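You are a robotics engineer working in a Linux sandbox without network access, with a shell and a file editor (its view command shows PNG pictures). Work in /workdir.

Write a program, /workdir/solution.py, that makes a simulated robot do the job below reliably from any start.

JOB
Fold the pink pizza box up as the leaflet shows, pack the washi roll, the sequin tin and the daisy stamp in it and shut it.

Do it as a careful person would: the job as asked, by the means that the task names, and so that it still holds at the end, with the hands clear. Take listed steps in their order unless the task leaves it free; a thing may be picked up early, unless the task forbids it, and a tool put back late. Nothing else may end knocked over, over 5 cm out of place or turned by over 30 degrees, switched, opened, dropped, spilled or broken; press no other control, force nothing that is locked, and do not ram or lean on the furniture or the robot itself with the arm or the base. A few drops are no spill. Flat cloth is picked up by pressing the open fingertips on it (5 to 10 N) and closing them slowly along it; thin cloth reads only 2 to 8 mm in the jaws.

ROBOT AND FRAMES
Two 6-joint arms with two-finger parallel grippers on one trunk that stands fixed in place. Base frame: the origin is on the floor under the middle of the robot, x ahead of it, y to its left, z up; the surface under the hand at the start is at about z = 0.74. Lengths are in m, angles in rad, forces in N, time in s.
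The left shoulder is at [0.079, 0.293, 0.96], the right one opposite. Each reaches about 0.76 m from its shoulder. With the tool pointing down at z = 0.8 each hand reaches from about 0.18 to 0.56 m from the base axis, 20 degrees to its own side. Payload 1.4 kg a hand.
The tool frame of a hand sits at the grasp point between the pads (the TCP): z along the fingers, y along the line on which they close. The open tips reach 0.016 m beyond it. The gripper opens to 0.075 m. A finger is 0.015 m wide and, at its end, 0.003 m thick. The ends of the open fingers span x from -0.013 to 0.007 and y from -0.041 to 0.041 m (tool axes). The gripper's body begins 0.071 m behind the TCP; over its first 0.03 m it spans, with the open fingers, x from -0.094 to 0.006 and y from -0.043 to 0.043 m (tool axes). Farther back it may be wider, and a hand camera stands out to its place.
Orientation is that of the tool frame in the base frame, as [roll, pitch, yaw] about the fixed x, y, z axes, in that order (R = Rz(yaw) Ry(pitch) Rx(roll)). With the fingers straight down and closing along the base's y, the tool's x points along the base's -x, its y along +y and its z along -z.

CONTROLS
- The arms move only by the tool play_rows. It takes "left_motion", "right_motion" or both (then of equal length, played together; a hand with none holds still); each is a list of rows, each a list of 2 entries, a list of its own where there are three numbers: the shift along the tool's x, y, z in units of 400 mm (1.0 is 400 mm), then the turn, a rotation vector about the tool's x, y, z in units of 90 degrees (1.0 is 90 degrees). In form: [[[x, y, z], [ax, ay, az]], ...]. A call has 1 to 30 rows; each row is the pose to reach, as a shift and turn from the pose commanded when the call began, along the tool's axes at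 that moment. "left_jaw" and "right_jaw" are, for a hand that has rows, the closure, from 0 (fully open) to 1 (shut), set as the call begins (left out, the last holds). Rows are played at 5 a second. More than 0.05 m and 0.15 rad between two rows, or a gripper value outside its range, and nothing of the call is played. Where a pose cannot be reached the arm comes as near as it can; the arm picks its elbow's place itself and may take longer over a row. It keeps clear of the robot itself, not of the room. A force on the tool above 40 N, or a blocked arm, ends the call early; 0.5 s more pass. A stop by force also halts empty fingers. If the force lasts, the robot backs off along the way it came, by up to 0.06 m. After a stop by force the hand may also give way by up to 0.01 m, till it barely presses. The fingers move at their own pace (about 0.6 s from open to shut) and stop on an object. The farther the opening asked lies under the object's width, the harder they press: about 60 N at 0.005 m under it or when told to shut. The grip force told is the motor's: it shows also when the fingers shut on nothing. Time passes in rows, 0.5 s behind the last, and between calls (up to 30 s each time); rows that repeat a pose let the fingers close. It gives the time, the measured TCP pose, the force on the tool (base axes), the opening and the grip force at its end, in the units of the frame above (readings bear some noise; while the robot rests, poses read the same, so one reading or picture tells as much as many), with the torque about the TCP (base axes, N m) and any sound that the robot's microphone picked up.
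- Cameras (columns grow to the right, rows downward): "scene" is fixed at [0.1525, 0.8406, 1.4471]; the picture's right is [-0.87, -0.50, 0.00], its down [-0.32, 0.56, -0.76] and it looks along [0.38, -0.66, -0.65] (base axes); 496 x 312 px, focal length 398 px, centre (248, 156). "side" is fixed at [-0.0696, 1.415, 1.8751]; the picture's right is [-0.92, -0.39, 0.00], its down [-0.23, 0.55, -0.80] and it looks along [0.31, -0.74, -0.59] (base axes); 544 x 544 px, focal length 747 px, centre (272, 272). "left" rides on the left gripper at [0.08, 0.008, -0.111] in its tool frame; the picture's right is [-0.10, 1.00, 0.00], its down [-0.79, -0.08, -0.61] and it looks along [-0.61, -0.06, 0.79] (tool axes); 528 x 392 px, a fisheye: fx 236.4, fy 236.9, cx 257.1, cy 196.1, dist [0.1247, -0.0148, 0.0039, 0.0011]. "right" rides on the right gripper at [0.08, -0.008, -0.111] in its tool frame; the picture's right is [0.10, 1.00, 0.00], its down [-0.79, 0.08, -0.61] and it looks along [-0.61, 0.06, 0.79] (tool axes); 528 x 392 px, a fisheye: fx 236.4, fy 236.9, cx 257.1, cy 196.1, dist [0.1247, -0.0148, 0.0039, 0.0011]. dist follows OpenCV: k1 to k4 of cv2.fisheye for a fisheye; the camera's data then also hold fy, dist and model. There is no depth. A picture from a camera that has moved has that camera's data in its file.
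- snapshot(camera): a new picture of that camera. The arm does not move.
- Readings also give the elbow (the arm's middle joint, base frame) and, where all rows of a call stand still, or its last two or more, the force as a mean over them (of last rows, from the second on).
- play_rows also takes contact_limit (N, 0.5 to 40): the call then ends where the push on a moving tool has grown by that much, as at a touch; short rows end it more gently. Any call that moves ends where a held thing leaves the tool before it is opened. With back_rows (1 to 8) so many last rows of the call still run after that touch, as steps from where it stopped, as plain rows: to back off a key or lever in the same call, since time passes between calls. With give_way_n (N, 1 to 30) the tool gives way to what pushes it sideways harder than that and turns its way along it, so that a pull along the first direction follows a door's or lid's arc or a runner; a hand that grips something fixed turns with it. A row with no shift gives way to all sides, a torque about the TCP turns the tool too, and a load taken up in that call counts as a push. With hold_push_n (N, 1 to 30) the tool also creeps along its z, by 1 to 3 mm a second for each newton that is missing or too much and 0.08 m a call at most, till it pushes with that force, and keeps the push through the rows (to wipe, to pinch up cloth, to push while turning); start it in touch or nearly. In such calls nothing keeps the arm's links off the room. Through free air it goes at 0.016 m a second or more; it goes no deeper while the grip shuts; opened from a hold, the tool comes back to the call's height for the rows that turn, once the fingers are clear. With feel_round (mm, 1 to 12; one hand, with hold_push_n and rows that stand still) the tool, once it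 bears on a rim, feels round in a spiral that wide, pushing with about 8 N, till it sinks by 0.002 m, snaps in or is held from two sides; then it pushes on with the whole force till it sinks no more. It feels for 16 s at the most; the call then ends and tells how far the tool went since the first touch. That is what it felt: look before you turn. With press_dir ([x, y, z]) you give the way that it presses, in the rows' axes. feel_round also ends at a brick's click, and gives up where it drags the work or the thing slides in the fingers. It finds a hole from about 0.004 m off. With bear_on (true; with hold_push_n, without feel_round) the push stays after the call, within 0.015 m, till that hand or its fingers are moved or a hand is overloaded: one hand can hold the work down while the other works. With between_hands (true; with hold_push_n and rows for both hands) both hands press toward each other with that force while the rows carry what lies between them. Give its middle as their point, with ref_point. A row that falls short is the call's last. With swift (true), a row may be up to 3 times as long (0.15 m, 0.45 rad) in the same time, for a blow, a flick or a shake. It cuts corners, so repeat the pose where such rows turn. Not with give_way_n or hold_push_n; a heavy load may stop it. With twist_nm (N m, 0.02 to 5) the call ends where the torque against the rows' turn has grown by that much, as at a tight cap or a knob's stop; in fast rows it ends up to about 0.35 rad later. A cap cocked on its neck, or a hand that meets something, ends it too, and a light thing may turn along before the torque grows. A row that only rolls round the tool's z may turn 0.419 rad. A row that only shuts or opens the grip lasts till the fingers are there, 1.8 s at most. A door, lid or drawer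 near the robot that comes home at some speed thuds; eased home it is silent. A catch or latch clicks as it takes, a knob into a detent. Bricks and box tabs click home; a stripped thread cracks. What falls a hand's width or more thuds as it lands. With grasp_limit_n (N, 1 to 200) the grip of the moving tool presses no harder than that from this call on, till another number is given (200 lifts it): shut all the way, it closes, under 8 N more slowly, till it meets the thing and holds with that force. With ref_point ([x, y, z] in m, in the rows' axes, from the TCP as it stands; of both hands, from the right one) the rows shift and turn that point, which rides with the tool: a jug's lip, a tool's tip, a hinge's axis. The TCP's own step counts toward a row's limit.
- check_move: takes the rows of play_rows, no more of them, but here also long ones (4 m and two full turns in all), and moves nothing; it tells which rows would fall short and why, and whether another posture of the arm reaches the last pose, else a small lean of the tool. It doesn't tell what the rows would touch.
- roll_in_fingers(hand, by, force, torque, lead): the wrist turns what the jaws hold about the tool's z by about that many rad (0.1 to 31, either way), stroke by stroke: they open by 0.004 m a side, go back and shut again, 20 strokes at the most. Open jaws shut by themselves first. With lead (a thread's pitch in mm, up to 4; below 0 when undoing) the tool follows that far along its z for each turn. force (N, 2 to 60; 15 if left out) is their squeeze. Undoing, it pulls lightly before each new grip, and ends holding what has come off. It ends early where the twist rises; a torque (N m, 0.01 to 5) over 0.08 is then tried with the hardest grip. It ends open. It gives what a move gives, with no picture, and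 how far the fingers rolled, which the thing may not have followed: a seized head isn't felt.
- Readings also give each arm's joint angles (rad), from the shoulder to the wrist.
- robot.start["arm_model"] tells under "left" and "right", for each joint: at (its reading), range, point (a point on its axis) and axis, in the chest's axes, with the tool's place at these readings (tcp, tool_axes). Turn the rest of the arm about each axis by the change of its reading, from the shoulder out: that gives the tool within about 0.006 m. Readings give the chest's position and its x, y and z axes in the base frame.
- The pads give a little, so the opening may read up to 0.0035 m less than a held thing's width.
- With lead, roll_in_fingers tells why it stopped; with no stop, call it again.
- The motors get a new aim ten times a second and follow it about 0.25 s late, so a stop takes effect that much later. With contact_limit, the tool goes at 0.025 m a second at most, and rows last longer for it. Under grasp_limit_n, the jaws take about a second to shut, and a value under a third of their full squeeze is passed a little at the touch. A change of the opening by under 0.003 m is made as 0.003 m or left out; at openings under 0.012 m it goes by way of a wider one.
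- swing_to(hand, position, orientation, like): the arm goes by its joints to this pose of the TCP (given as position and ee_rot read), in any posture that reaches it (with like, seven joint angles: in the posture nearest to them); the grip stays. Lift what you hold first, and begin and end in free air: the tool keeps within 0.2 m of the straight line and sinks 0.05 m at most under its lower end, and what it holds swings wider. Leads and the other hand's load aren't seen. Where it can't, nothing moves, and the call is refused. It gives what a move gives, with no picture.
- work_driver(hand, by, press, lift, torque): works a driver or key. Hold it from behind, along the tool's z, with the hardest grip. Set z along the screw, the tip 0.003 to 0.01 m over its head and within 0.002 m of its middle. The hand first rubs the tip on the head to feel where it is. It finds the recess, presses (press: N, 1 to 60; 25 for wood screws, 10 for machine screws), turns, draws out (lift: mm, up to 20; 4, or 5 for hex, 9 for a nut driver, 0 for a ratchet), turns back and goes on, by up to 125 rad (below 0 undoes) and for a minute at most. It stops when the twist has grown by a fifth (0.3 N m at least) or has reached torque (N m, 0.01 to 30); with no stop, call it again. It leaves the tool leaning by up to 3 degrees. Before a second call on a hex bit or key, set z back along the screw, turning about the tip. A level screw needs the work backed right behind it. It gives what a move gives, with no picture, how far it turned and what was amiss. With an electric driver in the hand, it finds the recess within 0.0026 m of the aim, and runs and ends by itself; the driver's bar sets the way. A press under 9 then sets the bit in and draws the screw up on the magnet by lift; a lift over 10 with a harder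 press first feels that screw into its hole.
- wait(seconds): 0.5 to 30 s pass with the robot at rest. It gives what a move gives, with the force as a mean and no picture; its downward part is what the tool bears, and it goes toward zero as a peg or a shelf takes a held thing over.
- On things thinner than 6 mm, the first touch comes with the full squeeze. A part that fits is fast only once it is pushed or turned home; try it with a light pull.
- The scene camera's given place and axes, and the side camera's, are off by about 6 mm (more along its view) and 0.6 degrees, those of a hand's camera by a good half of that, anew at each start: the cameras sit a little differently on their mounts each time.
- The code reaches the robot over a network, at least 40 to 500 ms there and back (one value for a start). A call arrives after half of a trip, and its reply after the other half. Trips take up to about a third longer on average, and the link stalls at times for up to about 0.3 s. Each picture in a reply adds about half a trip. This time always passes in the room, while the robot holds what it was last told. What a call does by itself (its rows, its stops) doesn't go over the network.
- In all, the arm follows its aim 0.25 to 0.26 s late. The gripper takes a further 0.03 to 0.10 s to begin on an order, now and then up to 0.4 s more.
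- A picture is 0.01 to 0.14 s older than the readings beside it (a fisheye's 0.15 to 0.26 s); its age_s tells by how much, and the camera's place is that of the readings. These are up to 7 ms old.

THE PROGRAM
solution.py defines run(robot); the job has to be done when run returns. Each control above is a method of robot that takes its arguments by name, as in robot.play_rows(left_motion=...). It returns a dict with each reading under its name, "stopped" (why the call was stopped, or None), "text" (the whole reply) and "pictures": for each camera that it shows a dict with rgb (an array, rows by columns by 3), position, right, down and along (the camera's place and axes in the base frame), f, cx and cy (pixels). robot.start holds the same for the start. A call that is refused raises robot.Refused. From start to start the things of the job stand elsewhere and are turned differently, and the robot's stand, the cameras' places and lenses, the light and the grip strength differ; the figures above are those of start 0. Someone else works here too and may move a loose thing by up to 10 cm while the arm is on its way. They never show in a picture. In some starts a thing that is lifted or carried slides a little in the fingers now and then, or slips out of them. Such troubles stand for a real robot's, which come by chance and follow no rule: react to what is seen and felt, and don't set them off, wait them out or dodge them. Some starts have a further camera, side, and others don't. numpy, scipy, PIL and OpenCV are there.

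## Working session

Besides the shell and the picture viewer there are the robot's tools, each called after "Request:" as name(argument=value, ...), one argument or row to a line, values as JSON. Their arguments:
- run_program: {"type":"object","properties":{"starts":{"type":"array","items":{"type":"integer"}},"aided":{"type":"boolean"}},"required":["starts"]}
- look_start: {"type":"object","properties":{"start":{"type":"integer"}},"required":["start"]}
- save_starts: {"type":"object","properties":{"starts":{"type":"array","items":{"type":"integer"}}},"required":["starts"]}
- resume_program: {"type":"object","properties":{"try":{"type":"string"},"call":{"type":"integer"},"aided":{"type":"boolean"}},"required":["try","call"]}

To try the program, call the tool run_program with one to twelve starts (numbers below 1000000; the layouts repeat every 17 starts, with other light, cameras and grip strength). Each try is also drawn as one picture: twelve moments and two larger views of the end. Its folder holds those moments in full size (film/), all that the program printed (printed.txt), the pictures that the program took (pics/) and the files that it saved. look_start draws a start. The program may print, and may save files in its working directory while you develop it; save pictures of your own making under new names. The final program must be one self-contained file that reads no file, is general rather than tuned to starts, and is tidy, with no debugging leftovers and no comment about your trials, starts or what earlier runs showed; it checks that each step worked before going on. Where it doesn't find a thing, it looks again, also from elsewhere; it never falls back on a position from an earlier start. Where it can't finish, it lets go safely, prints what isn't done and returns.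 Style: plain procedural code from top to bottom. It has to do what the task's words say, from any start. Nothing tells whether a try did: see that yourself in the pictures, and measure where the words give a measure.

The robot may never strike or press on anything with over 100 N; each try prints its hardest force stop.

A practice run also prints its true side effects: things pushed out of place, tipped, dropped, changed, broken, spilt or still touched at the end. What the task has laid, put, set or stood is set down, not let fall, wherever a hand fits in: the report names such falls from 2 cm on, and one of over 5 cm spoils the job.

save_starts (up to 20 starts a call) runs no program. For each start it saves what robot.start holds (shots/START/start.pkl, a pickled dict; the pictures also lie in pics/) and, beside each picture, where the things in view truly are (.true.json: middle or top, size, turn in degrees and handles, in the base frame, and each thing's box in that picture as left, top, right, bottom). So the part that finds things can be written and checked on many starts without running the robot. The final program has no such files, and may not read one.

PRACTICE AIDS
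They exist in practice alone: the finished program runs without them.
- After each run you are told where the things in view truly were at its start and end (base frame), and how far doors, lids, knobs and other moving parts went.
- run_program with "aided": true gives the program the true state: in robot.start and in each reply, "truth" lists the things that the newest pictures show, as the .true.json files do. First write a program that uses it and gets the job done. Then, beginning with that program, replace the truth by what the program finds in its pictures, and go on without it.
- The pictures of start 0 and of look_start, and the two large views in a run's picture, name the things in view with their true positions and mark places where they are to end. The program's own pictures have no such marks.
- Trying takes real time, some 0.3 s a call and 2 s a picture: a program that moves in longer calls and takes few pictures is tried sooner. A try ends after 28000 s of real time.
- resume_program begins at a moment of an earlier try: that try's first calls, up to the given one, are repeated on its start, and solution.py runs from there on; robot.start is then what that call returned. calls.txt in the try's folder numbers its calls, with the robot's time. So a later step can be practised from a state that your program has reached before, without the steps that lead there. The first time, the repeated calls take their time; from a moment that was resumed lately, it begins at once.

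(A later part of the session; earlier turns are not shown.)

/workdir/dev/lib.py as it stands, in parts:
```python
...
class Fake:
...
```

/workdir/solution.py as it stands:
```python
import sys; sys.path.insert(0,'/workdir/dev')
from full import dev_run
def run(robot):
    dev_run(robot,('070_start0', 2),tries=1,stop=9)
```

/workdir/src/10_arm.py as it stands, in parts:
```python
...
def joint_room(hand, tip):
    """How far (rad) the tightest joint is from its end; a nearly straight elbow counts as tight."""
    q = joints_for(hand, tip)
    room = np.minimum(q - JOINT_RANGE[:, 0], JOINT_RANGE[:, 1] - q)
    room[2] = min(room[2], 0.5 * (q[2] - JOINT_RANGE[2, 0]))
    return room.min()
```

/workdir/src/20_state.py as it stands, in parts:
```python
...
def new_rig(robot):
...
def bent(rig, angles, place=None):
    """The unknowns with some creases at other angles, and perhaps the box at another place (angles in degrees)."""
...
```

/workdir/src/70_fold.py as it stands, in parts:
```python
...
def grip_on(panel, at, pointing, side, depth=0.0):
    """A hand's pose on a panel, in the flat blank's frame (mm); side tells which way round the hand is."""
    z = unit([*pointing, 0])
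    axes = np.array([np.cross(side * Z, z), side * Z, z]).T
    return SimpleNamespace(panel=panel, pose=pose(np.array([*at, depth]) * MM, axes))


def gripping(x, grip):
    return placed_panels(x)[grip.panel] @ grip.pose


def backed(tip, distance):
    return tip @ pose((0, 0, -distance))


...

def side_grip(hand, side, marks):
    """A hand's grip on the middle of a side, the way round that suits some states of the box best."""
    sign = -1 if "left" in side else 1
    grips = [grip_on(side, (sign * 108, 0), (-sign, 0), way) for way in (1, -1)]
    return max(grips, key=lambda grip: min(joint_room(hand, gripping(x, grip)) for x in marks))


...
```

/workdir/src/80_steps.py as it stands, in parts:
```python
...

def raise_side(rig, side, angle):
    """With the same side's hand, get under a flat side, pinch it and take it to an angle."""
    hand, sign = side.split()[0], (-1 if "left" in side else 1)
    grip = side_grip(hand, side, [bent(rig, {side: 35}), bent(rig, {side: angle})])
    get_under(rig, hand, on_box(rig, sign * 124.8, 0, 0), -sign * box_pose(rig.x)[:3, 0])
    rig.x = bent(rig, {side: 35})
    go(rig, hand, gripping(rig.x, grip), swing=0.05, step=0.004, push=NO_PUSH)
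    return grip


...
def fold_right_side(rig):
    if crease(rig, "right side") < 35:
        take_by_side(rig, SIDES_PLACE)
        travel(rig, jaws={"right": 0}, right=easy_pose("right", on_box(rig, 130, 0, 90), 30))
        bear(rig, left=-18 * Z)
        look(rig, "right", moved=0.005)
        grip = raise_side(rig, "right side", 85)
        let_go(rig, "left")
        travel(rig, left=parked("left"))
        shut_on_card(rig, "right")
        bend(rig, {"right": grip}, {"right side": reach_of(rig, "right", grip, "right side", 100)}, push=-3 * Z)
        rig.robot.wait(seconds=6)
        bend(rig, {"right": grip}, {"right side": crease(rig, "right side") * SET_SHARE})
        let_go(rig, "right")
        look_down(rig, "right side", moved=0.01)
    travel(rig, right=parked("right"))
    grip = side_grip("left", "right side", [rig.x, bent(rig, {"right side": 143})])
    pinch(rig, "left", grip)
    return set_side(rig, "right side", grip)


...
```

```bash
cd /workdir && cat src/10_arm.py src/40_box.py src/60_hand.py src/65_drag.py
```

```text
from contextlib import suppress
from types import SimpleNamespace

import cv2
import numpy as np
from scipy.ndimage import gaussian_filter, map_coordinates
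from scipy.spatial.transform import Rotation

MM = 0.001
DEG = np.pi / 180
TABLE = 0.74
HANDS = {"left": 1, "right": -1}
X, Y, Z = np.eye(3)


class Trouble(Exception):
    """A step could not be done."""


class Slip(Trouble):
    """The robot felt what it held leave the fingers."""


# ---------------------------------------------------------------- poses

def turn(axis, angle):
    """Rotation by an angle about a unit axis."""
    x, y, z = axis
    k = np.array([[0, -z, y], [z, 0, -x], [-y, x, 0]])
    return np.eye(3) + np.sin(angle) * k + (1 - np.cos(angle)) * k @ k


def spin(vector):
    """Rotation by a rotation vector."""
    angle = np.linalg.norm(vector)
    return turn(np.asarray(vector) / angle, angle) if angle > 1e-12 else np.eye(3)


def unspin(rot):
    return Rotation.from_matrix(rot).as_rotvec()


def unit(v):
    return np.asarray(v, float) / np.linalg.norm(v)


def pose(at=(0, 0, 0), rot=np.eye(3)):
    m = np.eye(4)
    m[:3, :3], m[:3, 3] = rot, at
    return m


def inverse(m):
    return pose(-m[:3, :3].T @ m[:3, 3], m[:3, :3].T)


def apply(m, points):
    return np.asarray(points) @ m[:3, :3].T + m[:3, 3]


def nudge(six):
    return pose(six[:3], spin(six[3:]))


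def shifted(m, by):
    return pose(m[:3, 3] + by, m[:3, :3])


def between(a, b, step=0.02, swing=0.1):
    """Poses on the straight way from a (left out) to b."""
    shift, twist = b[:3, 3] - a[:3, 3], unspin(a[:3, :3].T @ b[:3, :3])
    n = int(max(np.linalg.norm(shift) / step, np.linalg.norm(twist) / swing)) + 1
    return [pose(a[:3, 3] + shift * k / n, a[:3, :3] @ spin(twist * k / n)) for k in range(1, n + 1)]


def through(poses, step=0.02, swing=0.1):
    return [m for a, b in zip(poses, poses[1:]) for m in between(a, b, step, swing)]


# ---------------------------------------------------------------- the arms
# A hand's pose is that of the middle between its fingertips, with the tool's axes.

DOWN = np.diag([-1.0, 1, -1])
UPPER_ARM, FOREARM, WRIST_LINK = 0.264, np.array([0.245, 0, 0.06]), 0.074
WRIST_TO_TIP = np.array([0.044, 0, 0.1823])
TIP_TO_TCP = pose((0, 0, -0.016))
JOINT_RANGE = np.array([[-2.58, 3.01], [-1.53, 2.05], [0.25, 3.05], [-1.53, 1.53], [0.04, 3.1], [-2.05, 2.05]])
LINK_MASSES = [(1, 1.47, (0, 0, 0.13)), (2, 0.98, (0.12, 0, 0.055)), (3, 0.47, (0.03, 0, -0.06)),
               (4, 0.4, (0, 0, -0.01)), (5, 0.55, (0.005, 0, 0.07))]
STIFFNESS = np.array([80.0, 80, 80, 10, 10, 10])
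BACKLASH = np.array([0.003, 0.0012, 0.0004, 0.0008, 0.001, 0.002])


def arm_base(hand):
    return np.array([0.06, 0.3 * HANDS[hand], 0.96])


def links(hand, q):
    """Place and rotation of each joint's link, and the joints' axes."""
    side = HANDS[hand]
    r0 = turn(Z, -side * q[0])
    r1 = r0 @ turn(Y, q[1])
    r2 = r1 @ turn(Y, q[2] - np.pi / 2)
    r3 = r2 @ turn(Y, q[3] - np.pi / 2)
    r4 = r3 @ turn(X, side * (q[4] - np.pi / 2))
    r5 = r4 @ turn(Z, side * q[5]) @ DOWN
    p0 = arm_base(hand)
    p1 = p0 + r0[:, 0] * 0.02
    p2 = p1 + r1[:, 2] * UPPER_ARM
    p3 = p2 + r2 @ FOREARM
    p4 = p3 - r3[:, 2] * WRIST_LINK
    axes = np.array([-side * Z, r0[:, 1], r0[:, 1], r0[:, 1], side * r3[:, 0], side * r4[:, 2]])
    return np.array([p0, p1, p2, p3, p4, p4]), (r0, r1, r2, r3, r4, r5), axes


def forward(hand, q):
    places, rots, _ = links(hand, q)
    return pose(places[5] + rots[5] @ WRIST_TO_TIP, rots[5])


def jacobian(hand, q):
    """Speed of the fingertips for each joint."""
    places, rots, axes = links(hand, q)
    return np.cross(axes, places[5] + rots[5] @ WRIST_TO_TIP - places).T


def weight_torques(hand, q):
    places, rots, axes = links(hand, q)
    torques = np.zeros(6)
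    for link, mass, middle in LINK_MASSES:
        arm = places[link] + rots[link] @ middle - places[:link + 1]
        torques[:link + 1] += 9.81 * mass * (arm[:, 0] * axes[:link + 1, 1] - arm[:, 1] * axes[:link + 1, 0])
    return torques


def joints_for(hand, tip):
    """Joint angles for a pose; beyond reach, the elbow comes out under its range."""
    side = HANDS[hand]
    wrist = tip[:3, 3] - tip[:3, :3] @ WRIST_TO_TIP - arm_base(hand)
    heading = np.arctan2(wrist[1], wrist[0])
    m = turn(Z, -heading) @ tip[:3, :3] @ DOWN
    pitch, lean, roll = np.arctan2(m[0, 2], m[2, 2]), np.arcsin(np.clip(-m[1, 2], -1, 1)), np.arctan2(m[1, 0], m[1, 1])
    out = np.hypot(wrist[0], wrist[1]) - 0.02 + WRIST_LINK * np.sin(pitch)
    up = wrist[2] + WRIST_LINK * np.cos(pitch)
    fore = np.linalg.norm(FOREARM)
    cosine = (out ** 2 + up ** 2 - UPPER_ARM ** 2 - fore ** 2) / (2 * UPPER_ARM * fore)
    bend = np.arccos(np.clip(cosine, -1, 1)) - max(cosine - 1, 0)
    shoulder = np.arctan2(out, up) - np.arctan2(fore * np.sin(bend), UPPER_ARM + fore * np.cos(bend))
    elbow = bend + np.arctan2(FOREARM[2], FOREARM[0])
    return np.array([-side * heading, shoulder, elbow, pitch - shoulder - elbow + np.pi,
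                     np.pi / 2 + side * lean, side * roll])


def joint_room(hand, tip):
    """How far (rad) the tightest joint is from its end; a nearly straight elbow counts as tight."""
    q = joints_for(hand, tip)
    room = np.minimum(q - JOINT_RANGE[:, 0], JOINT_RANGE[:, 1] - q)
    room[2] = min(room[2], 0.5 * (q[2] - JOINT_RANGE[2, 0]))
    return room.min()
# ---------------------------------------------------------------- the box
# Panels of the flat blank in mm: parent, a point of the crease, the crease's axis, the outline.

BOARD = 0.0028


def both_sides(name, parent, pivot, axis, outline):
    mirrored = [(-x, y) for x, y in outline[::-1]]
    parents = [side + " " + parent if parent == "side" else parent for side in ("right", "left")]
    return {"right " + name: (parents[0], pivot, axis, outline),
            "left " + name: (parents[1], (-pivot[0], pivot[1]), (axis[0], -axis[1]), mirrored)}


def symmetric(half):
    return half + [(-x, y) for x, y in half[::-1]]


PANELS = {
    "floor": ("table", (0, -70.6), (1, 0), symmetric([(76.5, -69.2), (76.5, 69.2)])),
    **both_sides("side", "floor", (76.5, 0), (0, -1), [(76.5, -65.8), (124.8, -65.8), (124.8, 65.8), (76.5, 65.8)]),
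    **both_sides("front ear", "side", (0, -65.8), (-1, 0),
                 [(79.5, -65.8), (79.5, -124.5), (113, -124.5), (123, -105.5), (123, -65.8)]),
    **both_sides("back ear", "side", (0, 65.8), (1, 0),
                 [(79.5, 65.8), (123, 65.8), (123, 101), (113, 120.5), (79.5, 120.5)]),
    "front wall": ("floor", (0, -69.2), (-1, 0), symmetric([(77.7, -117.1), (77.7, -69.2)])),
    "wall top": ("front wall", (0, -117.1), (-1, 0), symmetric([(74.4, -123.8), (74.4, -117.1)])),
    "inner wall": ("wall top", (0, -123.8), (-1, 0), symmetric([(72, -169.3), (74.4, -123.8)])),
    "back wall": ("floor", (0, 69.2), (1, 0), symmetric([(76.5, 69.2), (76.5, 117)])),
    "lid": ("back wall", (0, 117), (1, 0), symmetric([(72.3, 117), (72.3, 245.8)])),
    **both_sides("wing", "lid", (71.7, 0), (0, -1),
                 [(72.3, 123), (84, 129.5), (94, 139.5), (104, 152.5), (112.5, 168), (112.5, 222.5), (72.3, 238)]),
    "flap": ("lid", (0, 245.8), (1, 0), symmetric([(68.5, 245.8), (56.5, 284.5)]))}
OUTLINES = {name: np.array([(x, y, 0) for x, y in panel[3]]) * MM for name, panel in PANELS.items()}


def panel_poses(angles):
    """For crease angles (rad, by name): where each panel's flat outline stands in the box's frame."""
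    poses = {}
    for name, (parent, pivot, axis, _) in PANELS.items():
        at, rot = np.array([*pivot, 0]) * MM, turn((*axis, 0), angles[name])
        poses[name] = poses.get(parent, pose((0, 0, BOARD / 2))) @ pose(at - rot @ at, rot)
    return poses


def placed_panels(x):
    frame = box_pose(x)
    return {name: frame @ m for name, m in panel_poses(dict(zip(HINGES, x[HINGE_SLOTS]))).items()}


def edge_samples():
    """Points along the panels' outlines: panel, place, direction along the edge."""
    samples = []
    for number, outline in enumerate(OUTLINES.values()):
        for a, b in zip(outline, np.roll(outline, -1, 0)):
            length = np.linalg.norm(b - a)
            count = int((length - 0.004) / 0.004)
            for s in np.linspace(0.002, length - 0.002, count + 2)[1:-1] if length > 0.009 else ():
                samples.append((number, a + (b - a) * s / length, (b - a) / length))
    return [np.array(column) for column in zip(*samples)]


EDGE_PANEL, EDGE_POINT, EDGE_ALONG = edge_samples()


def first_hit(panels, origin, directions):
    """For rays from one point: distance to the nearest panel (inf for none) and that panel's number."""
    nearest, which = np.full(len(directions), np.inf), np.full(len(directions), -1)
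    for number, (name, outline) in enumerate(OUTLINES.items()):
        back = inverse(panels[name])
        start, ways = apply(back, origin), directions @ back[:3, :3].T
        sides = np.roll(outline, -1, 0) - outline
        outward = np.c_[sides[:, 1], -sides[:, 0]] / np.linalg.norm(sides, axis=1)[:, None]
        for face in (-BOARD / 2, 0, BOARD / 2):
            far = (face - start[2]) / (ways[:, 2] + 1e-12)
            spots = start[:2] + far[:, None] * ways[:, :2]
            inside = (spots @ outward.T - (outline[:, :2] * outward).sum(1) < 0).all(1) & (far > 0) & (far < nearest)
            nearest[inside], which[inside] = far[inside], number
    return nearest, which
# ---------------------------------------------------------------- placing a hand

def hand_pose(hand, at, pointing, closing):
    """Fingertips at a place, pointing one way and closing along another; the wrist the easier way round."""
    z = unit(pointing)
    y = unit(closing - (closing @ z) * z)
    choices = [pose(at, np.array([np.cross(s * y, z), s * y, z]).T) for s in (1, -1)]
    return max(choices, key=lambda tip: joint_room(hand, tip))


def easy_pose(hand, at, tilt=None, roll=0.0):
    """Fingertips at a place, tilted away from the shoulder (by default as reach asks) and rolled about the fingers."""
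    out = np.asarray(at) - arm_base(hand)
    if tilt is None:
        tilt = np.interp(np.hypot(out[0], out[1]), [0.25, 0.42, 0.55, 0.64], [0, 12, 27, 42])
    return pose(at, turn(Z, np.arctan2(out[1], out[0])) @ turn(Y, -tilt * DEG) @ turn(Z, roll * DEG) @ DOWN)


def pressing_pose(hand, spot):
    """Shut fingers standing on a spot with their lower corner."""
    return easy_pose(hand, spot) @ pose((-0.006, 0, 0))


def parked(hand):
    return easy_pose(hand, (0.3, 0.45 if hand == "left" else -0.2, 0.93), 0)


HAND_BALLS = np.array([[-8, 0, -15, 18], [-25, 0, -45, 32], [-25, 20, -85, 40], [-25, -20, -85, 40], [-70, 20, -85, 38],
                       [-70, -20, -85, 38], [-44, 0, -135, 32], [-44, 0, -185, 36], [25, 0, -142, 20],
                       [55, 0, -142, 20], [86, 0, -138, 22]]) * MM


def arm_balls(hand, tip):
    """Middles and radii of balls that cover a hand and its forearm."""
    places, rots, _ = links(hand, joints_for(hand, tip))
    arm = [places[4] + rots[3][:, 0] * 0.06] + list(np.linspace(places[2], places[3], 6))
    return np.vstack([apply(tip, HAND_BALLS[:, :3]), arm]), np.r_[HAND_BALLS[:, 3], np.full(len(arm), 0.045)]


def arm_gap(left, right):
    """The free distance between the two arms, given as balls."""
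    return (np.linalg.norm(left[0][:, None] - right[0], axis=2) - left[1][:, None] - right[1]).min()


def hand_gap(tip, points, gap=0.0):
    """The least free distance between the fingers, with the body behind them, and some points."""
    x, y, z = apply(inverse(tip), points).T
    wedge = np.max([z, x - 0.006, (z - x - 0.006) * 0.7, np.abs(y) - np.minimum(gap / 2 + 0.002 - 0.42 * z, 0.048 + gap / 4),
                    -0.1 - x, -0.11 - z], axis=0)
    balls = HAND_BALLS[6:]
    return min(wedge.min(), (np.linalg.norm(np.c_[x, y, z][:, None] - balls[:, :3], axis=2) - balls[:, 3]).min())
# ---------------------------------------------------------------- sliding the flat blank about

TRAY_LINE, LEAFLET_LINE, EDGE_LINE = 0.075, 0.64, 0.30
DRAG_PUSH = 5.0
DRAG_SPOTS = np.array([(0, y, 2.8) for y in (-140, -95, -45, 0, 45, 93, 140, 185, 225)]
                      + [(x, y, 2.8) for x in (-95, 95) for y in (-45, 0, 45)]) * MM


def frame_at(place):
    return pose((place[0], place[1], TABLE), turn(Z, place[2]))


def slide_path(rig, way):
    """Places (x, y, yaw) along a way: first away from the tray and the leaflet, then round, then in."""
    here = rig.x[SLOT["box"]].copy()
    corners = apply(inverse(box_pose(rig.x)), edge_places(rig.x, EDGE_POINT, EDGE_PANEL))
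    marks = [here]
    for place in np.linspace(here, here + way, int(abs(way[2]) / 0.1) + 2):
        spread = apply(frame_at(place), corners)
        marks.append(place + [min(LEAFLET_LINE - spread[:, 0].max(), 0), max(TRAY_LINE - spread[:, 1].min(), 0), 0])
    places = [here]
    for place in np.vstack([np.linspace(a, b, 50) for a, b in zip(marks, marks[1:])]):
        if np.linalg.norm((place - places[-1]) * [1, 1, 0.15]) > 0.008:
            places.append(place)
    return places[1:19]


def pick_spots(rig, places):
    """The spots for the two hands that take the box farthest along the places, and how far that is."""
    frames = [box_pose(rig.x)] + [frame_at(place) for place in places]
    balls = {hand: [] for hand in HANDS}
    for hand in HANDS:
        for spot in DRAG_SPOTS:
            balls[hand].append([])
            for frame in frames:
                at = apply(frame, spot)
                tip = pressing_pose(hand, at)
                if at[0] < EDGE_LINE or joint_room(hand, tip) < 0.1:
                    break
                balls[hand][-1].append(arm_balls(hand, tip))
    best = (0, 0, None, None)
    for left, left_balls in zip(DRAG_SPOTS, balls["left"]):
        for right, right_balls in zip(DRAG_SPOTS, balls["right"]):
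            gaps = [arm_gap(a, b) for a, b in zip(left_balls, right_balls)]
            count = np.argmax(np.array(gaps + [0]) < 0.035) - 1
            apart = np.linalg.norm(left - right)
            if apart > 0.11 and (count, -abs(apart - 0.2)) > best[:2]:
                best = (count, -abs(apart - 0.2), left, right)
    if best[0] < 1:
        raise Trouble("the box lies where the two hands can't slide it")
    return {"left": best[2], "right": best[3]}, best[0]


def slide_once(rig, way):
    """Press on the blank with both hands and slide it along a way as far as they can go. It lags behind them."""
    places = slide_path(rig, way + np.clip(0.5 * way, (-0.03, -0.03, -0.2), (0.03, 0.03, 0.2)))
    chosen, count = pick_spots(rig, places)
    frames = [box_pose(rig.x)] + [frame_at(place) for place in places[:count]]
    down = {hand: pressing_pose(hand, apply(frames[0], spot)) for hand, spot in chosen.items()}
    travel(rig, jaws={"left": 1, "right": 1}, **{hand: shifted(tip, 0.015 * Z) for hand, tip in down.items()})
    follow(rig, {hand: between(rig.aim[hand], tip, 0.004) for hand, tip in down.items()})
    bear(rig, left=-DRAG_PUSH * Z, right=-DRAG_PUSH * Z)
    paths, pushes = {}, {}
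    for hand, spot in chosen.items():
        track = np.array([apply(frame, spot) for frame in frames])
        moves = np.diff(track, axis=0)
        paths[hand] = [pressing_pose(hand, at) for at in track[1:]]
        pushes[hand] = DRAG_PUSH * (0.6 * moves / (np.linalg.norm(moves, axis=1)[:, None] + 0.001) - Z)
    follow(rig, paths, pushes)
    bear(rig, left=-DRAG_PUSH * Z, right=-DRAG_PUSH * Z)
    bear(rig, left=NO_PUSH, right=NO_PUSH)
    follow(rig, {hand: between(rig.aim[hand], raised(hand, rig.aim[hand], 0.11), 0.012) for hand in HANDS},
           jaws={"left": 0, "right": 0})
    rig.x[SLOT["box"]] += 0.7 * (places[count - 1] - rig.x[SLOT["box"]])
    look(rig, "left", "right", moved=0.03)


def slide_to(rig, place):
    for _ in range(12):
        way = way_to(rig, place)
        if np.hypot(way[0], way[1]) < 0.018 and abs(way[2]) < 7 * DEG:
            return
        slide_once(rig, way)
    raise Trouble("the blank doesn't follow the fingers")
```

```bash
cd /workdir && cat src/50_see.py src/62_look.py; cat dev/use.py dev/full.py dev/lib.py
```

```text
# ---------------------------------------------------------------- seeing

OPEN_TIPS = np.array([[0.006, -0.0386, 0], [0.006, 0.0386, 0]])


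def project(picture, points):
    """Pixels of points given in the camera's frame."""
    x, y, z = np.moveaxis(points, -1, 0)
    if picture.get("model") == "fisheye":
        off = np.hypot(x, y) + 1e-12
        scale = fisheye_radius(picture, np.arctan2(off, z)) / off
    else:
        scale = 1 / np.maximum(z, 1e-6)
    return np.stack([picture["cx"] + picture["f"] * x * scale,
                     picture["cy"] + picture.get("fy", picture["f"]) * y * scale], -1)


def fisheye_radius(picture, angle):
    return angle * np.polyval([*picture["dist"][::-1], 1], angle ** 2)


def rays(picture, pixels):
    """Directions, in the camera's frame, through pixels."""
    x = (pixels[..., 0] - picture["cx"]) / picture["f"]
    y = (pixels[..., 1] - picture["cy"]) / picture.get("fy", picture["f"])
    off = np.hypot(x, y) + 1e-12
    if picture.get("model") == "fisheye":
        angles = np.linspace(0, 1.6, 800)
        angle = np.interp(off, fisheye_radius(picture, angles), angles)
    else:
        angle = np.arctan(off)
    return np.stack([x / off * np.sin(angle), y / off * np.sin(angle), np.cos(angle)], -1)


def take(rig, camera):
    """A picture, with what is needed to tell where it was taken from."""
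    shot = SimpleNamespace(camera=camera, picture=rig.robot.snapshot(camera=camera)["pictures"][camera])
    if camera in HANDS:
        shot.arm = read_joints(rig, camera), rig.heading[camera], rig.push[camera]
        shot.mount = rig.mount[camera]
    shot.rgb = shot.picture["rgb"].astype(np.float32) + 2
    shot.pink = np.log(shot.rgb[..., 2] / shot.rgb[..., 1])
    shot.red = np.log(shot.rgb[..., 0] / shot.rgb[..., 1])
    shot.bright = np.log(shot.rgb.mean(-1))
    magenta = gaussian_filter(shot.pink + shot.red, 1)
    card, wood = (magenta > 0.2) & (shot.pink < 0.2), (magenta < -0.04) & (shot.pink < -0.18)
    shot.votes = (shot.bright > 3.8) * (1.0 * card - wood)
    return shot


def camera_pose(x, shot):
    if shot.camera in HANDS:
        return true_tip(x, shot.camera, *shot.arm) @ shot.mount @ nudge(x[SLOT[shot.camera, "mount"]])
    return given_camera(shot.picture) @ nudge(x[SLOT[shot.camera]])


def camera_slots(shot):
    if shot.camera in HANDS:
        return np.concatenate([SLOT[shot.camera, name] for name in ARM_ERRORS])
    return SLOT[shot.camera]


def sample(image, pixels):
    return map_coordinates(image, [pixels[..., 1], pixels[..., 0]], order=1, cval=np.nan)


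def slopes(function, x, slots):
    """A function's value and its derivatives by some of the unknowns."""
    value = function(x)
    matrix = np.zeros((len(value), len(x)))
    for slot in slots:
        moved = x.copy()
        moved[slot] += 1e-6
        matrix[:, slot] = (function(moved) - value) / 1e-6
    return value, matrix


def kalman(x, cov, matrix, misses, weights):
    """Update with misses = measured - predicted, each weighed by one over its variance."""
    information = (matrix * weights[:, None]).T @ matrix
    cov = np.linalg.solve(np.eye(len(x)) + cov @ information, cov)
    cov = (cov + cov.T) / 2
    return x + cov @ matrix.T @ (weights * misses), cov


def find_fingertip(shot, near):
    """The pixel of the dark point of a finger, or None."""
    u, v = np.round(near).astype(int) - (18, 16)
    window = cv2.resize(np.exp(shot.bright[v:v + 40, u:u + 36]), None, fx=4, fy=4, interpolation=cv2.INTER_CUBIC)
    dark, light = np.percentile(window[-40:], 10), np.median(window[:60])
    if light < 1.8 * dark:
        return None
    _, labels, stats, _ = cv2.connectedComponentsWithStats((window < (dark + light) / 2).astype(np.uint8))
    rows, columns = np.nonzero(labels == 1 + stats[1:, cv2.CC_STAT_AREA].argmax())
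    top = rows < rows.min() + 8
    if rows.min() == 0 or np.ptp(columns[top]) > 32:
        return None
    return np.array([u + (columns[top].mean() + 0.5) / 4 - 0.5, v + rows.min() / 4 - 0.5])


def fit_fingertips(rig, shot):
    """Learn from the open fingers how the hand's camera sits. True if both tips were seen."""
    slot = SLOT[shot.camera, "mount"]

    def pixels(x):
        return project(shot.picture, apply(inverse(shot.mount @ nudge(x[slot])), OPEN_TIPS)).ravel()

    expected, matrix = slopes(pixels, rig.x, slot)
    found = [find_fingertip(shot, near) for near in expected.reshape(2, 2)]
    if any(tip is None for tip in found):
        return False
    rig.x, rig.cov = kalman(rig.x, rig.cov, matrix, np.ravel(found) - expected, np.full(4, 0.5 ** -2))
    return True


def edge_places(x, points, which):
    stack = np.array(list(placed_panels(x).values()))[which]
    return np.einsum("nij,nj->ni", stack[:, :3, :3], points) + stack[:, :3, 3]


def silhouette(x, shot):
    """The edge samples on the box's outline in a picture: panel, point, pixel, outward normal, free width."""
    camera, panels = camera_pose(x, shot), placed_panels(x)
    back = inverse(camera)
    rots = np.array(list(panels.values()))[EDGE_PANEL, :3, :3]
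    places = edge_places(x, EDGE_POINT, EDGE_PANEL)
    along = np.einsum("nij,nj->ni", rots, EDGE_ALONG)
    across = np.cross(along, places - camera[:3, 3])
    across /= np.linalg.norm(across, axis=1)[:, None]
    across *= np.sign((across * np.cross(along, rots[:, :, 2])).sum(1))[:, None]
    points = EDGE_POINT + np.outer(np.sign((across * rots[:, :, 2]).sum(1)), Z) * BOARD / 2
    places = edge_places(x, points, EDGE_PANEL)
    pixels = project(shot.picture, apply(back, places))
    ahead = project(shot.picture, apply(back, places + along * 1e-4)) - pixels
    normals = np.c_[ahead[:, 1], -ahead[:, 0]] / (np.linalg.norm(ahead, axis=1)[:, None] + 1e-12)
    normals *= np.sign((normals * (project(shot.picture, apply(back, places + across * 1e-4)) - pixels)).sum(1))[:, None]
    height, width = shot.pink.shape
    keep = (pixels > 3).all(1) & (pixels < (width - 4, height - 4)).all(1) & (apply(back, places)[:, 2] > 0.02)
    for offset in (0.7, 2.5, 5):
        ways = rays(shot.picture, pixels + offset * normals) @ camera[:3, :3].T
        keep &= first_hit(panels, camera[:3, 3], ways)[1] < 0
    return EDGE_PANEL[keep], points[keep], pixels[keep], normals[keep]


def find_edges(shot, pixels, normals, reach):
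    """How far along each normal the pink ends (nan where it doesn't)."""
    steps = np.arange(-reach.max() - 3, reach.max() + 3.1, 0.5)
    line = pixels[:, None] + steps[:, None] * normals[:, None]
    sideways = np.c_[normals[:, 1], -normals[:, 0]][:, None]
    pink, red, bright = (sum(sample(image, line + k * sideways) for k in (-1.5, 0, 1.5)) / 3
                         for image in (shot.pink, shot.red, shot.bright))
    fall = (pink[:, :-4] - pink[:, 4:])[:, 4:-4]
    steps = steps[6:-6]
    plausible = ((bright[:, 12:] > bright[:, :-12] - 0.7) & (bright[:, :-12] > bright[:, 12:] - 1.3)
                 & (red[:, :-12] > red[:, 12:] - 0.03) & (np.abs(steps) <= reach[:, None]))
    score = np.nan_to_num(np.where(plausible, fall, 0)) * (1 - 0.3 * (steps / reach[:, None]) ** 2)
    rows, best = np.arange(len(pixels)), np.clip(score.argmax(1), 1, len(steps) - 2)
    a, b, c = fall[rows, best - 1], fall[rows, best], fall[rows, best + 1]
    peak = (score[rows, best] > 0.08) & (b >= a) & (b >= c)
    return np.where(peak, steps[best] + 0.25 * (a - c) / (a - 2 * b + c - 1e-9), np.nan)


def fit_box(rig, shot):
    """Update the filter from the box's outline in a picture. Gives the share of the outline that fitted."""
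    slots = np.concatenate([camera_slots(shot), SLOT["box"], HINGE_SLOTS])
    x, cov = rig.x, rig.cov
    for widest in (36, 24, 14, 8, 5, 3, 3):
        which, points, pixels, normals = silhouette(x, shot)
        if len(pixels) < 10:
            return 0.0

        def outward(state):
            seen = apply(inverse(camera_pose(state, shot)), edge_places(state, points, which))
            return (project(shot.picture, seen) * normals).sum(1)

        _, matrix = slopes(outward, x, slots)
        reach = np.clip(3 * np.sqrt(np.einsum("ni,ij,nj->n", matrix, rig.cov, matrix)), 3, widest)
        offsets = find_edges(shot, pixels, normals, reach)
        found = np.isfinite(offsets)
        misses = np.nan_to_num(offsets) + matrix @ (x - rig.x)
        left = np.nan_to_num(offsets)
        for scale in (0.5, 0.3, 0.2):
            weights = found / (1 + (left / np.maximum(scale * reach, 0.7)) ** 2) ** 2 / (0.6 + reach / 8) ** 2
            x, cov = kalman(rig.x, rig.cov, matrix, misses, weights)
            left = misses - matrix @ (x - rig.x)
    share = np.mean(found & (np.abs(left) < 1.2))
    if share > 0.3:
        rig.x, rig.cov = x, cov
    return share
# ---------------------------------------------------------------- looking

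CELL = 0.004
GOOD_FIT = 0.5


def face_points(x):
    """Points spread evenly over all panels, in the box's frame."""
    panels = panel_poses(dict(zip(HINGES, x[HINGE_SLOTS])))
    grid = np.mgrid[-120:121:12, -163:281:12, :1].reshape(3, -1).T * MM
    points = []
    for name, outline in OUTLINES.items():
        contour = outline[:, :2].astype(np.float32)
        points += [apply(panels[name], p) for p in grid if cv2.pointPolygonTest(contour, tuple(p[:2]), False) >= 0]
    return np.array(points)


def box_votes(x, shot, places):
    """For places in the room: 1 where the picture shows pink there, -1 where it shows wood, else 0."""
    seen = apply(inverse(camera_pose(x, shot)), places)
    return np.nan_to_num(sample(shot.votes, project(shot.picture, seen))) * (seen[..., 2] > 0.02)


def search_box(rig, shots, reach, swing):
    """Try all places within a reach and a turn of the believed one, and take the one that is most pink."""
    here, points = rig.x[SLOT["box"]].copy(), face_points(rig.x)
    half, margin = int(reach / CELL), int(0.33 / CELL)
    steps = np.arange(-half - margin, half + margin + 1) * CELL
    grid = np.stack(np.meshgrid(here[0] + steps, here[1] + steps, [TABLE], indexing="ij"), -1)[:, :, 0]
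    levels = np.round(points[:, 2] / 0.008).astype(int)
    maps = {level: sum(box_votes(rig.x, shot, grid + Z * level * 0.008) for shot in shots).astype(np.float32)
            for level in set(levels)}
    best = (-np.inf, here)
    for yaw in here[2] + np.arange(-swing, swing + 1e-6, 2.5 * DEG):
        cells = np.round(points @ turn(Z, yaw).T / CELL).astype(int) + margin
        total = sum(maps[level][i:i + 2 * half + 1, j:j + 2 * half + 1] for level, (i, j, _) in zip(levels, cells))
        i, j = np.unravel_index(total.argmax(), total.shape)
        if total[i, j] > best[0]:
            best = (total[i, j], [here[0] + (i - half) * CELL, here[1] + (j - half) * CELL, yaw])
    if best[0] > 0.2 * len(points):
        forget(rig, "box", [0.008, 0.008, 0.05], best[1])


def covered(x, shots):
    """The pink pixels less the wooden ones that the box would cover in the pictures."""
    places, total = edge_places(x, EDGE_POINT, EDGE_PANEL), 0
    for shot in shots:
        pixels = np.clip(project(shot.picture, apply(inverse(camera_pose(x, shot)), places)), -2000, 2000)
        mask = np.zeros(shot.votes.shape, np.uint8)
        for number in range(len(PANELS)):
            cv2.fillPoly(mask, [np.round(pixels[EDGE_PANEL == number]).astype(np.int32)], 1)
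        total += shot.votes[mask > 0].sum()
    return total


def search_crease(rig, shots, hinge):
    """Try a crease at all angles. True if one far from the believed angle explains the pictures better."""
    believed = crease(rig, hinge)
    best = max(range(0, 130, 4), key=lambda angle: covered(bent(rig, {hinge: angle}), shots) - 5 * abs(angle - believed))
    if abs(best - believed) > 8:
        forget(rig, hinge, 4 * DEG, best * DEG)
    return abs(best - believed) > 8


def fit_all(rig, shots, creases):
    """Fit the box in pictures, with some creases in doubt. Nothing is learnt unless it fits well."""
    before = rig.x.copy(), rig.cov.copy()
    share = max([fit_box(rig, shot) for shot in shots])
    if any([search_crease(rig, shots, hinge) for hinge in creases]):
        share = max([fit_box(rig, shot) for shot in shots])
    if share < GOOD_FIT:
        rig.x, rig.cov = before
    return share >= GOOD_FIT


def look(rig, *cameras, creases=(), moved=0.004):
    """Find the box in new pictures: where it is believed to be or, failing that, round about."""
    loosen(rig, "box", np.array([1, 1, 6]) * moved)
    for hinge in creases:
        loosen(rig, hinge, 4 * DEG)
    shots = [take(rig, camera) for camera in cameras]
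    if moved < 0.02 and fit_all(rig, shots, creases):
        return
    shots += [take(rig, camera) for camera in rig.fixed_cameras if camera not in cameras]
    search_box(rig, shots, 0.14, 0.8)
    if not fit_all(rig, shots, creases):
        raise Trouble("the box wasn't where it was looked for")


def look_from(rig, height=0.14, creases=(), moved=0.004, **places):
    """Open the hands, take them to some places and find the box with their cameras."""
    travel(rig, height, {hand: 0 for hand in places}, **{hand: easy_pose(hand, at) for hand, at in places.items()})
    look(rig, *places, creases=creases, moved=moved)


def find_box(rig, creases=()):
    """Search the whole table for the box, with the hands out of the way and then from other places."""
    for left, right in (((0.3, 0.45, 0.95), (0.3, -0.2, 0.95)), ((0.3, 0.3, 1.02), (0.3, -0.05, 1.02))):
        travel(rig, 0.21, {"left": 0, "right": 0}, left=easy_pose("left", left, 0), right=easy_pose("right", right, 0))
        shots = [take(rig, camera) for camera in (*rig.fixed_cameras, *HANDS)]
        rig.x[SLOT["box"]] = 0.42, 0.18, 0
        search_box(rig, shots, 0.3, np.pi)
        if fit_all(rig, shots, creases):
            return True
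    raise Trouble("the box is nowhere to be seen")


def learn_arms(rig):
    """Show each hand's camera the box from several postures, which tells that arm's errors."""
    for hand in ("right", "left"):
        for tilt, roll, height in ((20, 0, 0.16), (30, -60, 0.10), (35, 50, 0.08), (25, 0, 0.07)):
            middle = box_pose(rig.x)[:3, 3]
            out = middle - arm_base(hand)
            spot = middle - unit(out * [1, 1, 0]) * max(0.06, np.hypot(out[0], out[1]) - 0.52)
            spot[0] = max(spot[0], 0.3)
            travel(rig, 0.07, **{hand: easy_pose(hand, spot + Z * height, tilt, roll)})
            if height > 0.15:
                fit_fingertips(rig, take(rig, hand))
            look(rig, hand, moved=0)
        travel(rig, **{hand: parked(hand)})
    return True
import sys,glob,pickle,os
# use.py [RUN STEP] [stop=N]
a=[x for x in sys.argv[1:] if '=' not in x];stop=[int(x[5:]) for x in sys.argv[1:] if x.startswith('stop=')]
res=None
if a:
    d=os.path.basename(glob.glob(f'/workdir/runs/{a[0]}*')[0]);res=(d,int(a[1]))
    print(d,pickle.load(open(f'/workdir/runs/{d}/mark_%02d.pkl'%res[1],'rb'))['n'])
open('/workdir/solution.py','w').write(f"import sys; sys.path.insert(0,'/workdir/dev')\nfrom full import dev_run\ndef run(robot):\n    dev_run(robot,{res},{','.join(x for x in sys.argv[1:] if '=' in x)})\n")
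import sys,pickle,glob,inspect,io,contextlib,traceback
import lib
from harness import *
import harness
class Spy2(Spy):
    def __getattr__(s,name):
        def f(**kw):
            s.n+=1
            fr=sys._getframe(1);st=[]
            while fr:
                if '/src/' in fr.f_code.co_filename: st.append((fr.f_code.co_name,fr.f_lineno))
                fr=fr.f_back
            e=dict(n=s.n,name=name,kw=kw,stack=st[::-1],rig=pack(s.rig) if s.rig else None,r={})
            s.log.append(e)
            try: r=getattr(s.r,name)(**kw)
            except s.Refused as x:
                e['refused']=str(x);raise
            if 'truth' in r: s.truth=r['truth']
            s.t=r.get('time',s.t)
            odd=[k+': '+str(r[k])[:150] for k in r if not k.startswith(('left_','right_','chest','left joints','right joints')) and k not in ('time','text','pictures','truth','taken') and r[k] is not None]
            if odd: print('   [%d]'%s.n,odd)
            e['r']={k:v for k,v in r.items() if k!='text'}
            return r
        return f
harness.Spy=Spy2
def dev_run(robot,resume=None,stop=None,tries=None):
    if tries: lib.TRIES=tries
    open('src.py','w').write('\n\n'.join(open(f).read() for f in sorted(glob.glob('/workdir/src/*.py'))))
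    out=open('trace.txt','w')
    rig=None
    with contextlib.redirect_stdout(out):
        rig=begin(robot,resume and (resume[0],'%02d'%resume[1]))
        res='all steps done'
        try:
            for k,(what,step) in enumerate(lib.STEPS):
                if resume and k<=resume[1]: continue
                ok=lib.do_step(rig,what,step)
                tell(rig,f'#{k} {what}:')
                d=pack(rig);d['n']=rig.robot.n;pickle.dump(d,open('mark_%02d.pkl'%k,'wb'))
                if not ok:
                    res='FAILED '+what;lib.withdraw(rig);break
                if stop is not None and k>=stop: break
        except Exception:
            res='CRASH '+traceback.format_exc()[-600:];print(res)
        finally: finish(rig)
    out.close()
    print(res,'| retries:',sum(l.startswith('Tried') for l in open('trace.txt')))
import glob
for _f in sorted(glob.glob('/workdir/src/*.py')): exec(compile(open(_f).read(),_f,'exec'))
np.set_printoptions(precision=4,suppress=True,linewidth=200)
def save(n,im): cv2.imwrite('/workdir/v/'+n+'.png',im[...,::-1])
class Fake:
    def __init__(s,start): s.start=start;s.pics=start['pictures']
    def snapshot(s,camera): return {'pictures':s.pics}
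def overlay(rig,shot,s=1,x=None,full=False):
    x=rig.x if x is None else x
    im=cv2.resize(shot.picture['rgb'],None,fx=s,fy=s,interpolation=cv2.INTER_CUBIC)
    px=silhouette(x,shot)[2]
    if full: px=project(shot.picture,apply(inverse(camera_pose(x,shot)),edge_places(x,EDGE_POINT,EDGE_PANEL)))
    for u,v in (px+0.5)*s:
        if 1<=u<im.shape[1]-1 and 1<=v<im.shape[0]-1: im[int(v),int(u)]=(0,0,255);im[int(v)-(s>1),int(u)]=(0,0,255)
    return im
def truth_box(T):
    b=[t for t in T if t['name']=='pink pizza box']
    return np.array([*b[0]['centre'][:2],b[0]['yaw']*DEG]) if b else None
```

```bash
cd /workdir && cat > /tmp/a.py <<'E'
import sys;sys.path.insert(0,'/workdir/dev')
from lib import *
import pickle
st=pickle.load(open('/workdir/shots/0/start.pkl','rb'))
rig=new_rig(Fake(st))
for yaw in (-83,-90,-97,-104):
  rig.x[SLOT['box']]=(.35,.21,yaw*DEG)
  rig.x[SLOT['left side']]=84*DEG
  print('yaw',yaw)
  for a in (-30,-15,0,15,30):
    out=[]
    for hand in ('right','left'):
      for way in (1,-1):
        g=grip_on('right side',(108,0),(-np.cos(a*DEG),np.sin(a*DEG)),way)
        ok=[an for an in range(25,150,2) if joint_room(hand,gripping(bent(rig,{'right side':an}),g))>0.08]
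        okb=[an for an in range(25,150,2) if joint_room(hand,backed(gripping(bent(rig,{'right side':an}),g),0.03))>0.03]
        if ok: out.append(f'{hand}{way:+d} {min(ok)}-{max(ok)} (backed {min(okb) if okb else None})')
    print('  a',a,out)
E
python3 /tmp/a.py
```

```text
yaw -83
  a -30 ['left+1 87-149 (backed 93)']
  a -15 ['right+1 25-63 (backed 25)', 'left+1 67-149 (backed 71)']
  a 0 ['right+1 25-81 (backed 25)', 'left+1 55-149 (backed 57)']
  a 15 ['right+1 25-93 (backed 25)', 'right-1 25-25 (backed 25)', 'left+1 43-149 (backed 47)', 'left-1 37-41 (backed 39)']
  a 30 ['right+1 25-105 (backed 25)', 'right-1 25-35 (backed 25)', 'left+1 35-149 (backed 37)', 'left-1 27-39 (backed 29)']
yaw -90
  a -30 ['right+1 25-47 (backed 25)', 'left+1 87-147 (backed 95)']
  a -15 ['right+1 25-71 (backed 25)', 'left+1 63-149 (backed 67)']
  a 0 ['right+1 25-85 (backed 25)', 'left+1 49-149 (backed 53)']
  a 15 ['right+1 25-93 (backed 25)', 'right-1 25-41 (backed 25)', 'left+1 39-149 (backed 41)', 'left-1 31-35 (backed 35)']
  a 30 ['right+1 25-101 (backed 25)', 'right-1 25-111 (backed 25)', 'left+1 29-149 (backed 31)', 'left-1 25-31 (backed 25)']
yaw -97
  a -30 ['right+1 25-63 (backed 25)', 'left+1 85-139 (backed 95)']
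  a -15 ['right+1 25-79 (backed 25)', 'left+1 59-149 (backed 65)']
  a 0 ['right+1 25-87 (backed 25)', 'right-1 25-95 (backed 25)', 'left+1 45-149 (backed 49)']
  a 15 ['right+1 25-93 (backed 25)', 'right-1 25-101 (backed 25)', 'left+1 33-149 (backed 35)', 'left-1 25-29 (backed 29)']
  a 30 ['right+1 25-99 (backed 25)', 'right-1 25-105 (backed 25)', 'left+1 25-149 (backed 25)']
yaw -104
  a -30 ['right+1 25-73 (backed 25)', 'left+1 81-131 (backed 93)']
  a -15 ['right+1 25-83 (backed 25)', 'right-1 25-91 (backed 25)', 'left+1 55-149 (backed 59)']
  a 0 ['right+1 25-89 (backed 25)', 'right-1 25-95 (backed 25)', 'left+1 39-149 (backed 43)']
  a 15 ['right+1 25-93 (backed 25)', 'right-1 25-97 (backed 25)', 'left+1 27-149 (backed 29)']
  a 30 ['right+1 25-97 (backed 25)', 'right-1 25-101 (backed 25)', 'left+1 25-149 (backed 25)']
```

```bash
cd /workdir && python3 - <<'E'
import re
p='src/70_fold.py';s=open(p).read()
s=s.replace('''def side_grip(hand, side, marks):
    """A hand's grip on the middle of a side, the way round that suits some states of the box best."""
    sign = -1 if "left" in side else 1
    grips = [grip_on(side, (sign * 108, 0), (-sign, 0), way) for way in (1, -1)]
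''','''def side_grip(hand, side, marks, slant=0):
    """A hand's grip on the middle of a side, the way round that suits some states of the box best."""
    sign = -1 if "left" in side else 1
    grips = [grip_on(side, (sign * 108, 0), (-sign, np.tan(slant * DEG)), way) for way in (1, -1)]
''')
open(p,'w').write(s)
p='src/80_steps.py';s=open(p).read()
s=s.replace('''def raise_side(rig, side, angle):''','''def raise_side(rig, side, angle, slant=0):''')
s=s.replace('''bent(rig, {side: angle})])
    get_under''','''bent(rig, {side: angle})], slant)
    get_under''')
s=s.replace('''grip = raise_side(rig, "right side", 85)''','''grip = raise_side(rig, "right side", 85, 12)''')
s=s.replace('''[rig.x, bent(rig, {"right side": 143})])''','''[rig.x, bent(rig, {"right side": 143})], 22)''')
open(p,'w').write(s)
E
python3 dev/use.py 070_start0 2 stop=9 tries=1
```

```text
070_start0 90
```

Request:
resume_program(
  try="070_start0",
  call=90,
  aided=true,
)

```text
start 0: the program ran to its end; ended at 755 s after 202 calls; force stops 0; side effects: none; picture: runs/073_start0/film.png
truly, at the start (base frame, m): pink pizza box middle [0.422, 0.224, 0.741], turned -38.0 degrees; washi roll middle [0.449, -0.203, 0.752], turned 47.0 degrees; pink pizza box inside top [0.423, 0.225, 0.743], turned -38.0 degrees; sequin tin middle [0.412, -0.137, 0.752], turned 59.0 degrees; daisy stamp middle [0.346, -0.103, 0.753], turned 39.0 degrees; pink pizza box front wall middle [0.364, 0.151, 0.741], turned to -0.0 degrees (shut 90.0, open 0.0); pink pizza box wall top middle [0.347, 0.129, 0.741], turned to -0.0 degrees (shut 90.0, open 0.0); pink pizza box inner wall middle [0.331, 0.108, 0.741], turned to 0.0 degrees (shut 90.0, open 0.0); pink pizza box left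 front ear middle [0.284, 0.211, 0.741], turned to -0.0 degrees (shut 90.0, open 0.0); pink pizza box left side middle [0.343, 0.286, 0.741], turned to -0.0 degrees (shut 90.0, open 0.0); pink pizza box right front ear middle [0.442, 0.087, 0.741], turned to -0.0 degrees (shut 90.0, open 0.0); pink pizza box right side middle [0.501, 0.162, 0.741], turned to -0.0 degrees (shut 90.0, open 0.0); goods tray middle [0.404, -0.146, 0.746], turned 47.0 degrees; pink pizza box back wall middle [0.479, 0.298, 0.741], turned to -0.0 degrees (shut 90.0, open 0.0); pink pizza box left back ear middle [0.4, 0.359, 0.741], turned to 0.0 degrees (shut 90.0, open 0.0); pink pizza box right back ear middle [0.558, 0.235, 0.741], turned to 0.0 degrees (shut 90.0, open 0.0)
truly, at the end (base frame, m): pink pizza box middle [0.338, 0.194, 0.741], turned 3.0 degrees; washi roll middle [0.449, -0.203, 0.752], turned 47.0 degrees; pink pizza box inside top [0.338, 0.196, 0.743], turned 3.0 degrees; sequin tin middle [0.412, -0.137, 0.752], turned 59.0 degrees; daisy stamp middle [0.346, -0.103, 0.753], turned 39.0 degrees; pink pizza box wall top middle [0.341, 0.128, 0.79], turned to 79.2 degrees (shut 90.0, open 0.0); pink pizza box inner wall middle [0.341, 0.132, 0.767], turned to 99.8 degrees (shut 90.0, open 0.0); pink pizza box front wall middle [0.341, 0.125, 0.766], turned to 89.5 degrees (shut 90.0, open 0.0); pink pizza box right front ear middle [0.389, 0.131, 0.766], turned to 89.6 degrees (shut 90.0, open 0.0); pink pizza box left front ear middle [0.293, 0.126, 0.766], turned to 89.6 degrees (shut 90.0, open 0.0); pink pizza box right side middle [0.415, 0.198, 0.766], turned to 88.8 degrees (shut 90.0, open 0.0); pink pizza box left side middle [0.261, 0.19, 0.766], turned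 to 88.8 degrees (shut 90.0, open 0.0); pink pizza box right back ear middle [0.384, 0.266, 0.766], turned to 82.8 degrees (shut 90.0, open 0.0); pink pizza box left back ear middle [0.284, 0.259, 0.766], turned to 86.9 degrees (shut 90.0, open 0.0); pink pizza box back wall middle [0.333, 0.288, 0.741], turned to 0.0 degrees (shut 90.0, open 0.0); goods tray middle [0.404, -0.146, 0.746], turned 47.0 degrees
truly, parts that move: pink pizza box front wall turns from 90 (shut) to 0 (open) degrees: -0 at the start, -0.1 to 91.1 on the way, 89.5 at the end; pink pizza box wall top turns from 90 (shut) to 0 (open) degrees: -0 at the start, -0.3 to 97.8 on the way, 79.2 at the end; pink pizza box inner wall turns from 90 (shut) to 0 (open) degrees: 0 at the start, 0 to 106.5 on the way, 99.8 at the end; pink pizza box left front ear turns from 90 (shut) to 0 (open) degrees: -0 at the start, -12.4 to 147.2 on the way, 89.6 at the end; pink pizza box left side turns from 90 (shut) to 0 (open) degrees: -0 at the start, -0 to 142.3 on the way, 88.8 at the end; pink pizza box right front ear turns from 90 (shut) to 0 (open) degrees: -0 at the start, -12.2 to 148.3 on the way, 89.6 at the end; pink pizza box right side turns from 90 (shut) to 0 (open) degrees: -0 at the start, -0 to 142.1 on the way, 88.8 at the end; pink pizza box back wall turns from 90 (shut) to 0 (open) degrees: -0 at the start, -0.9 to 2 on the way, 0 at the end
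FAILED roll the inner wall over | retries: 1
```

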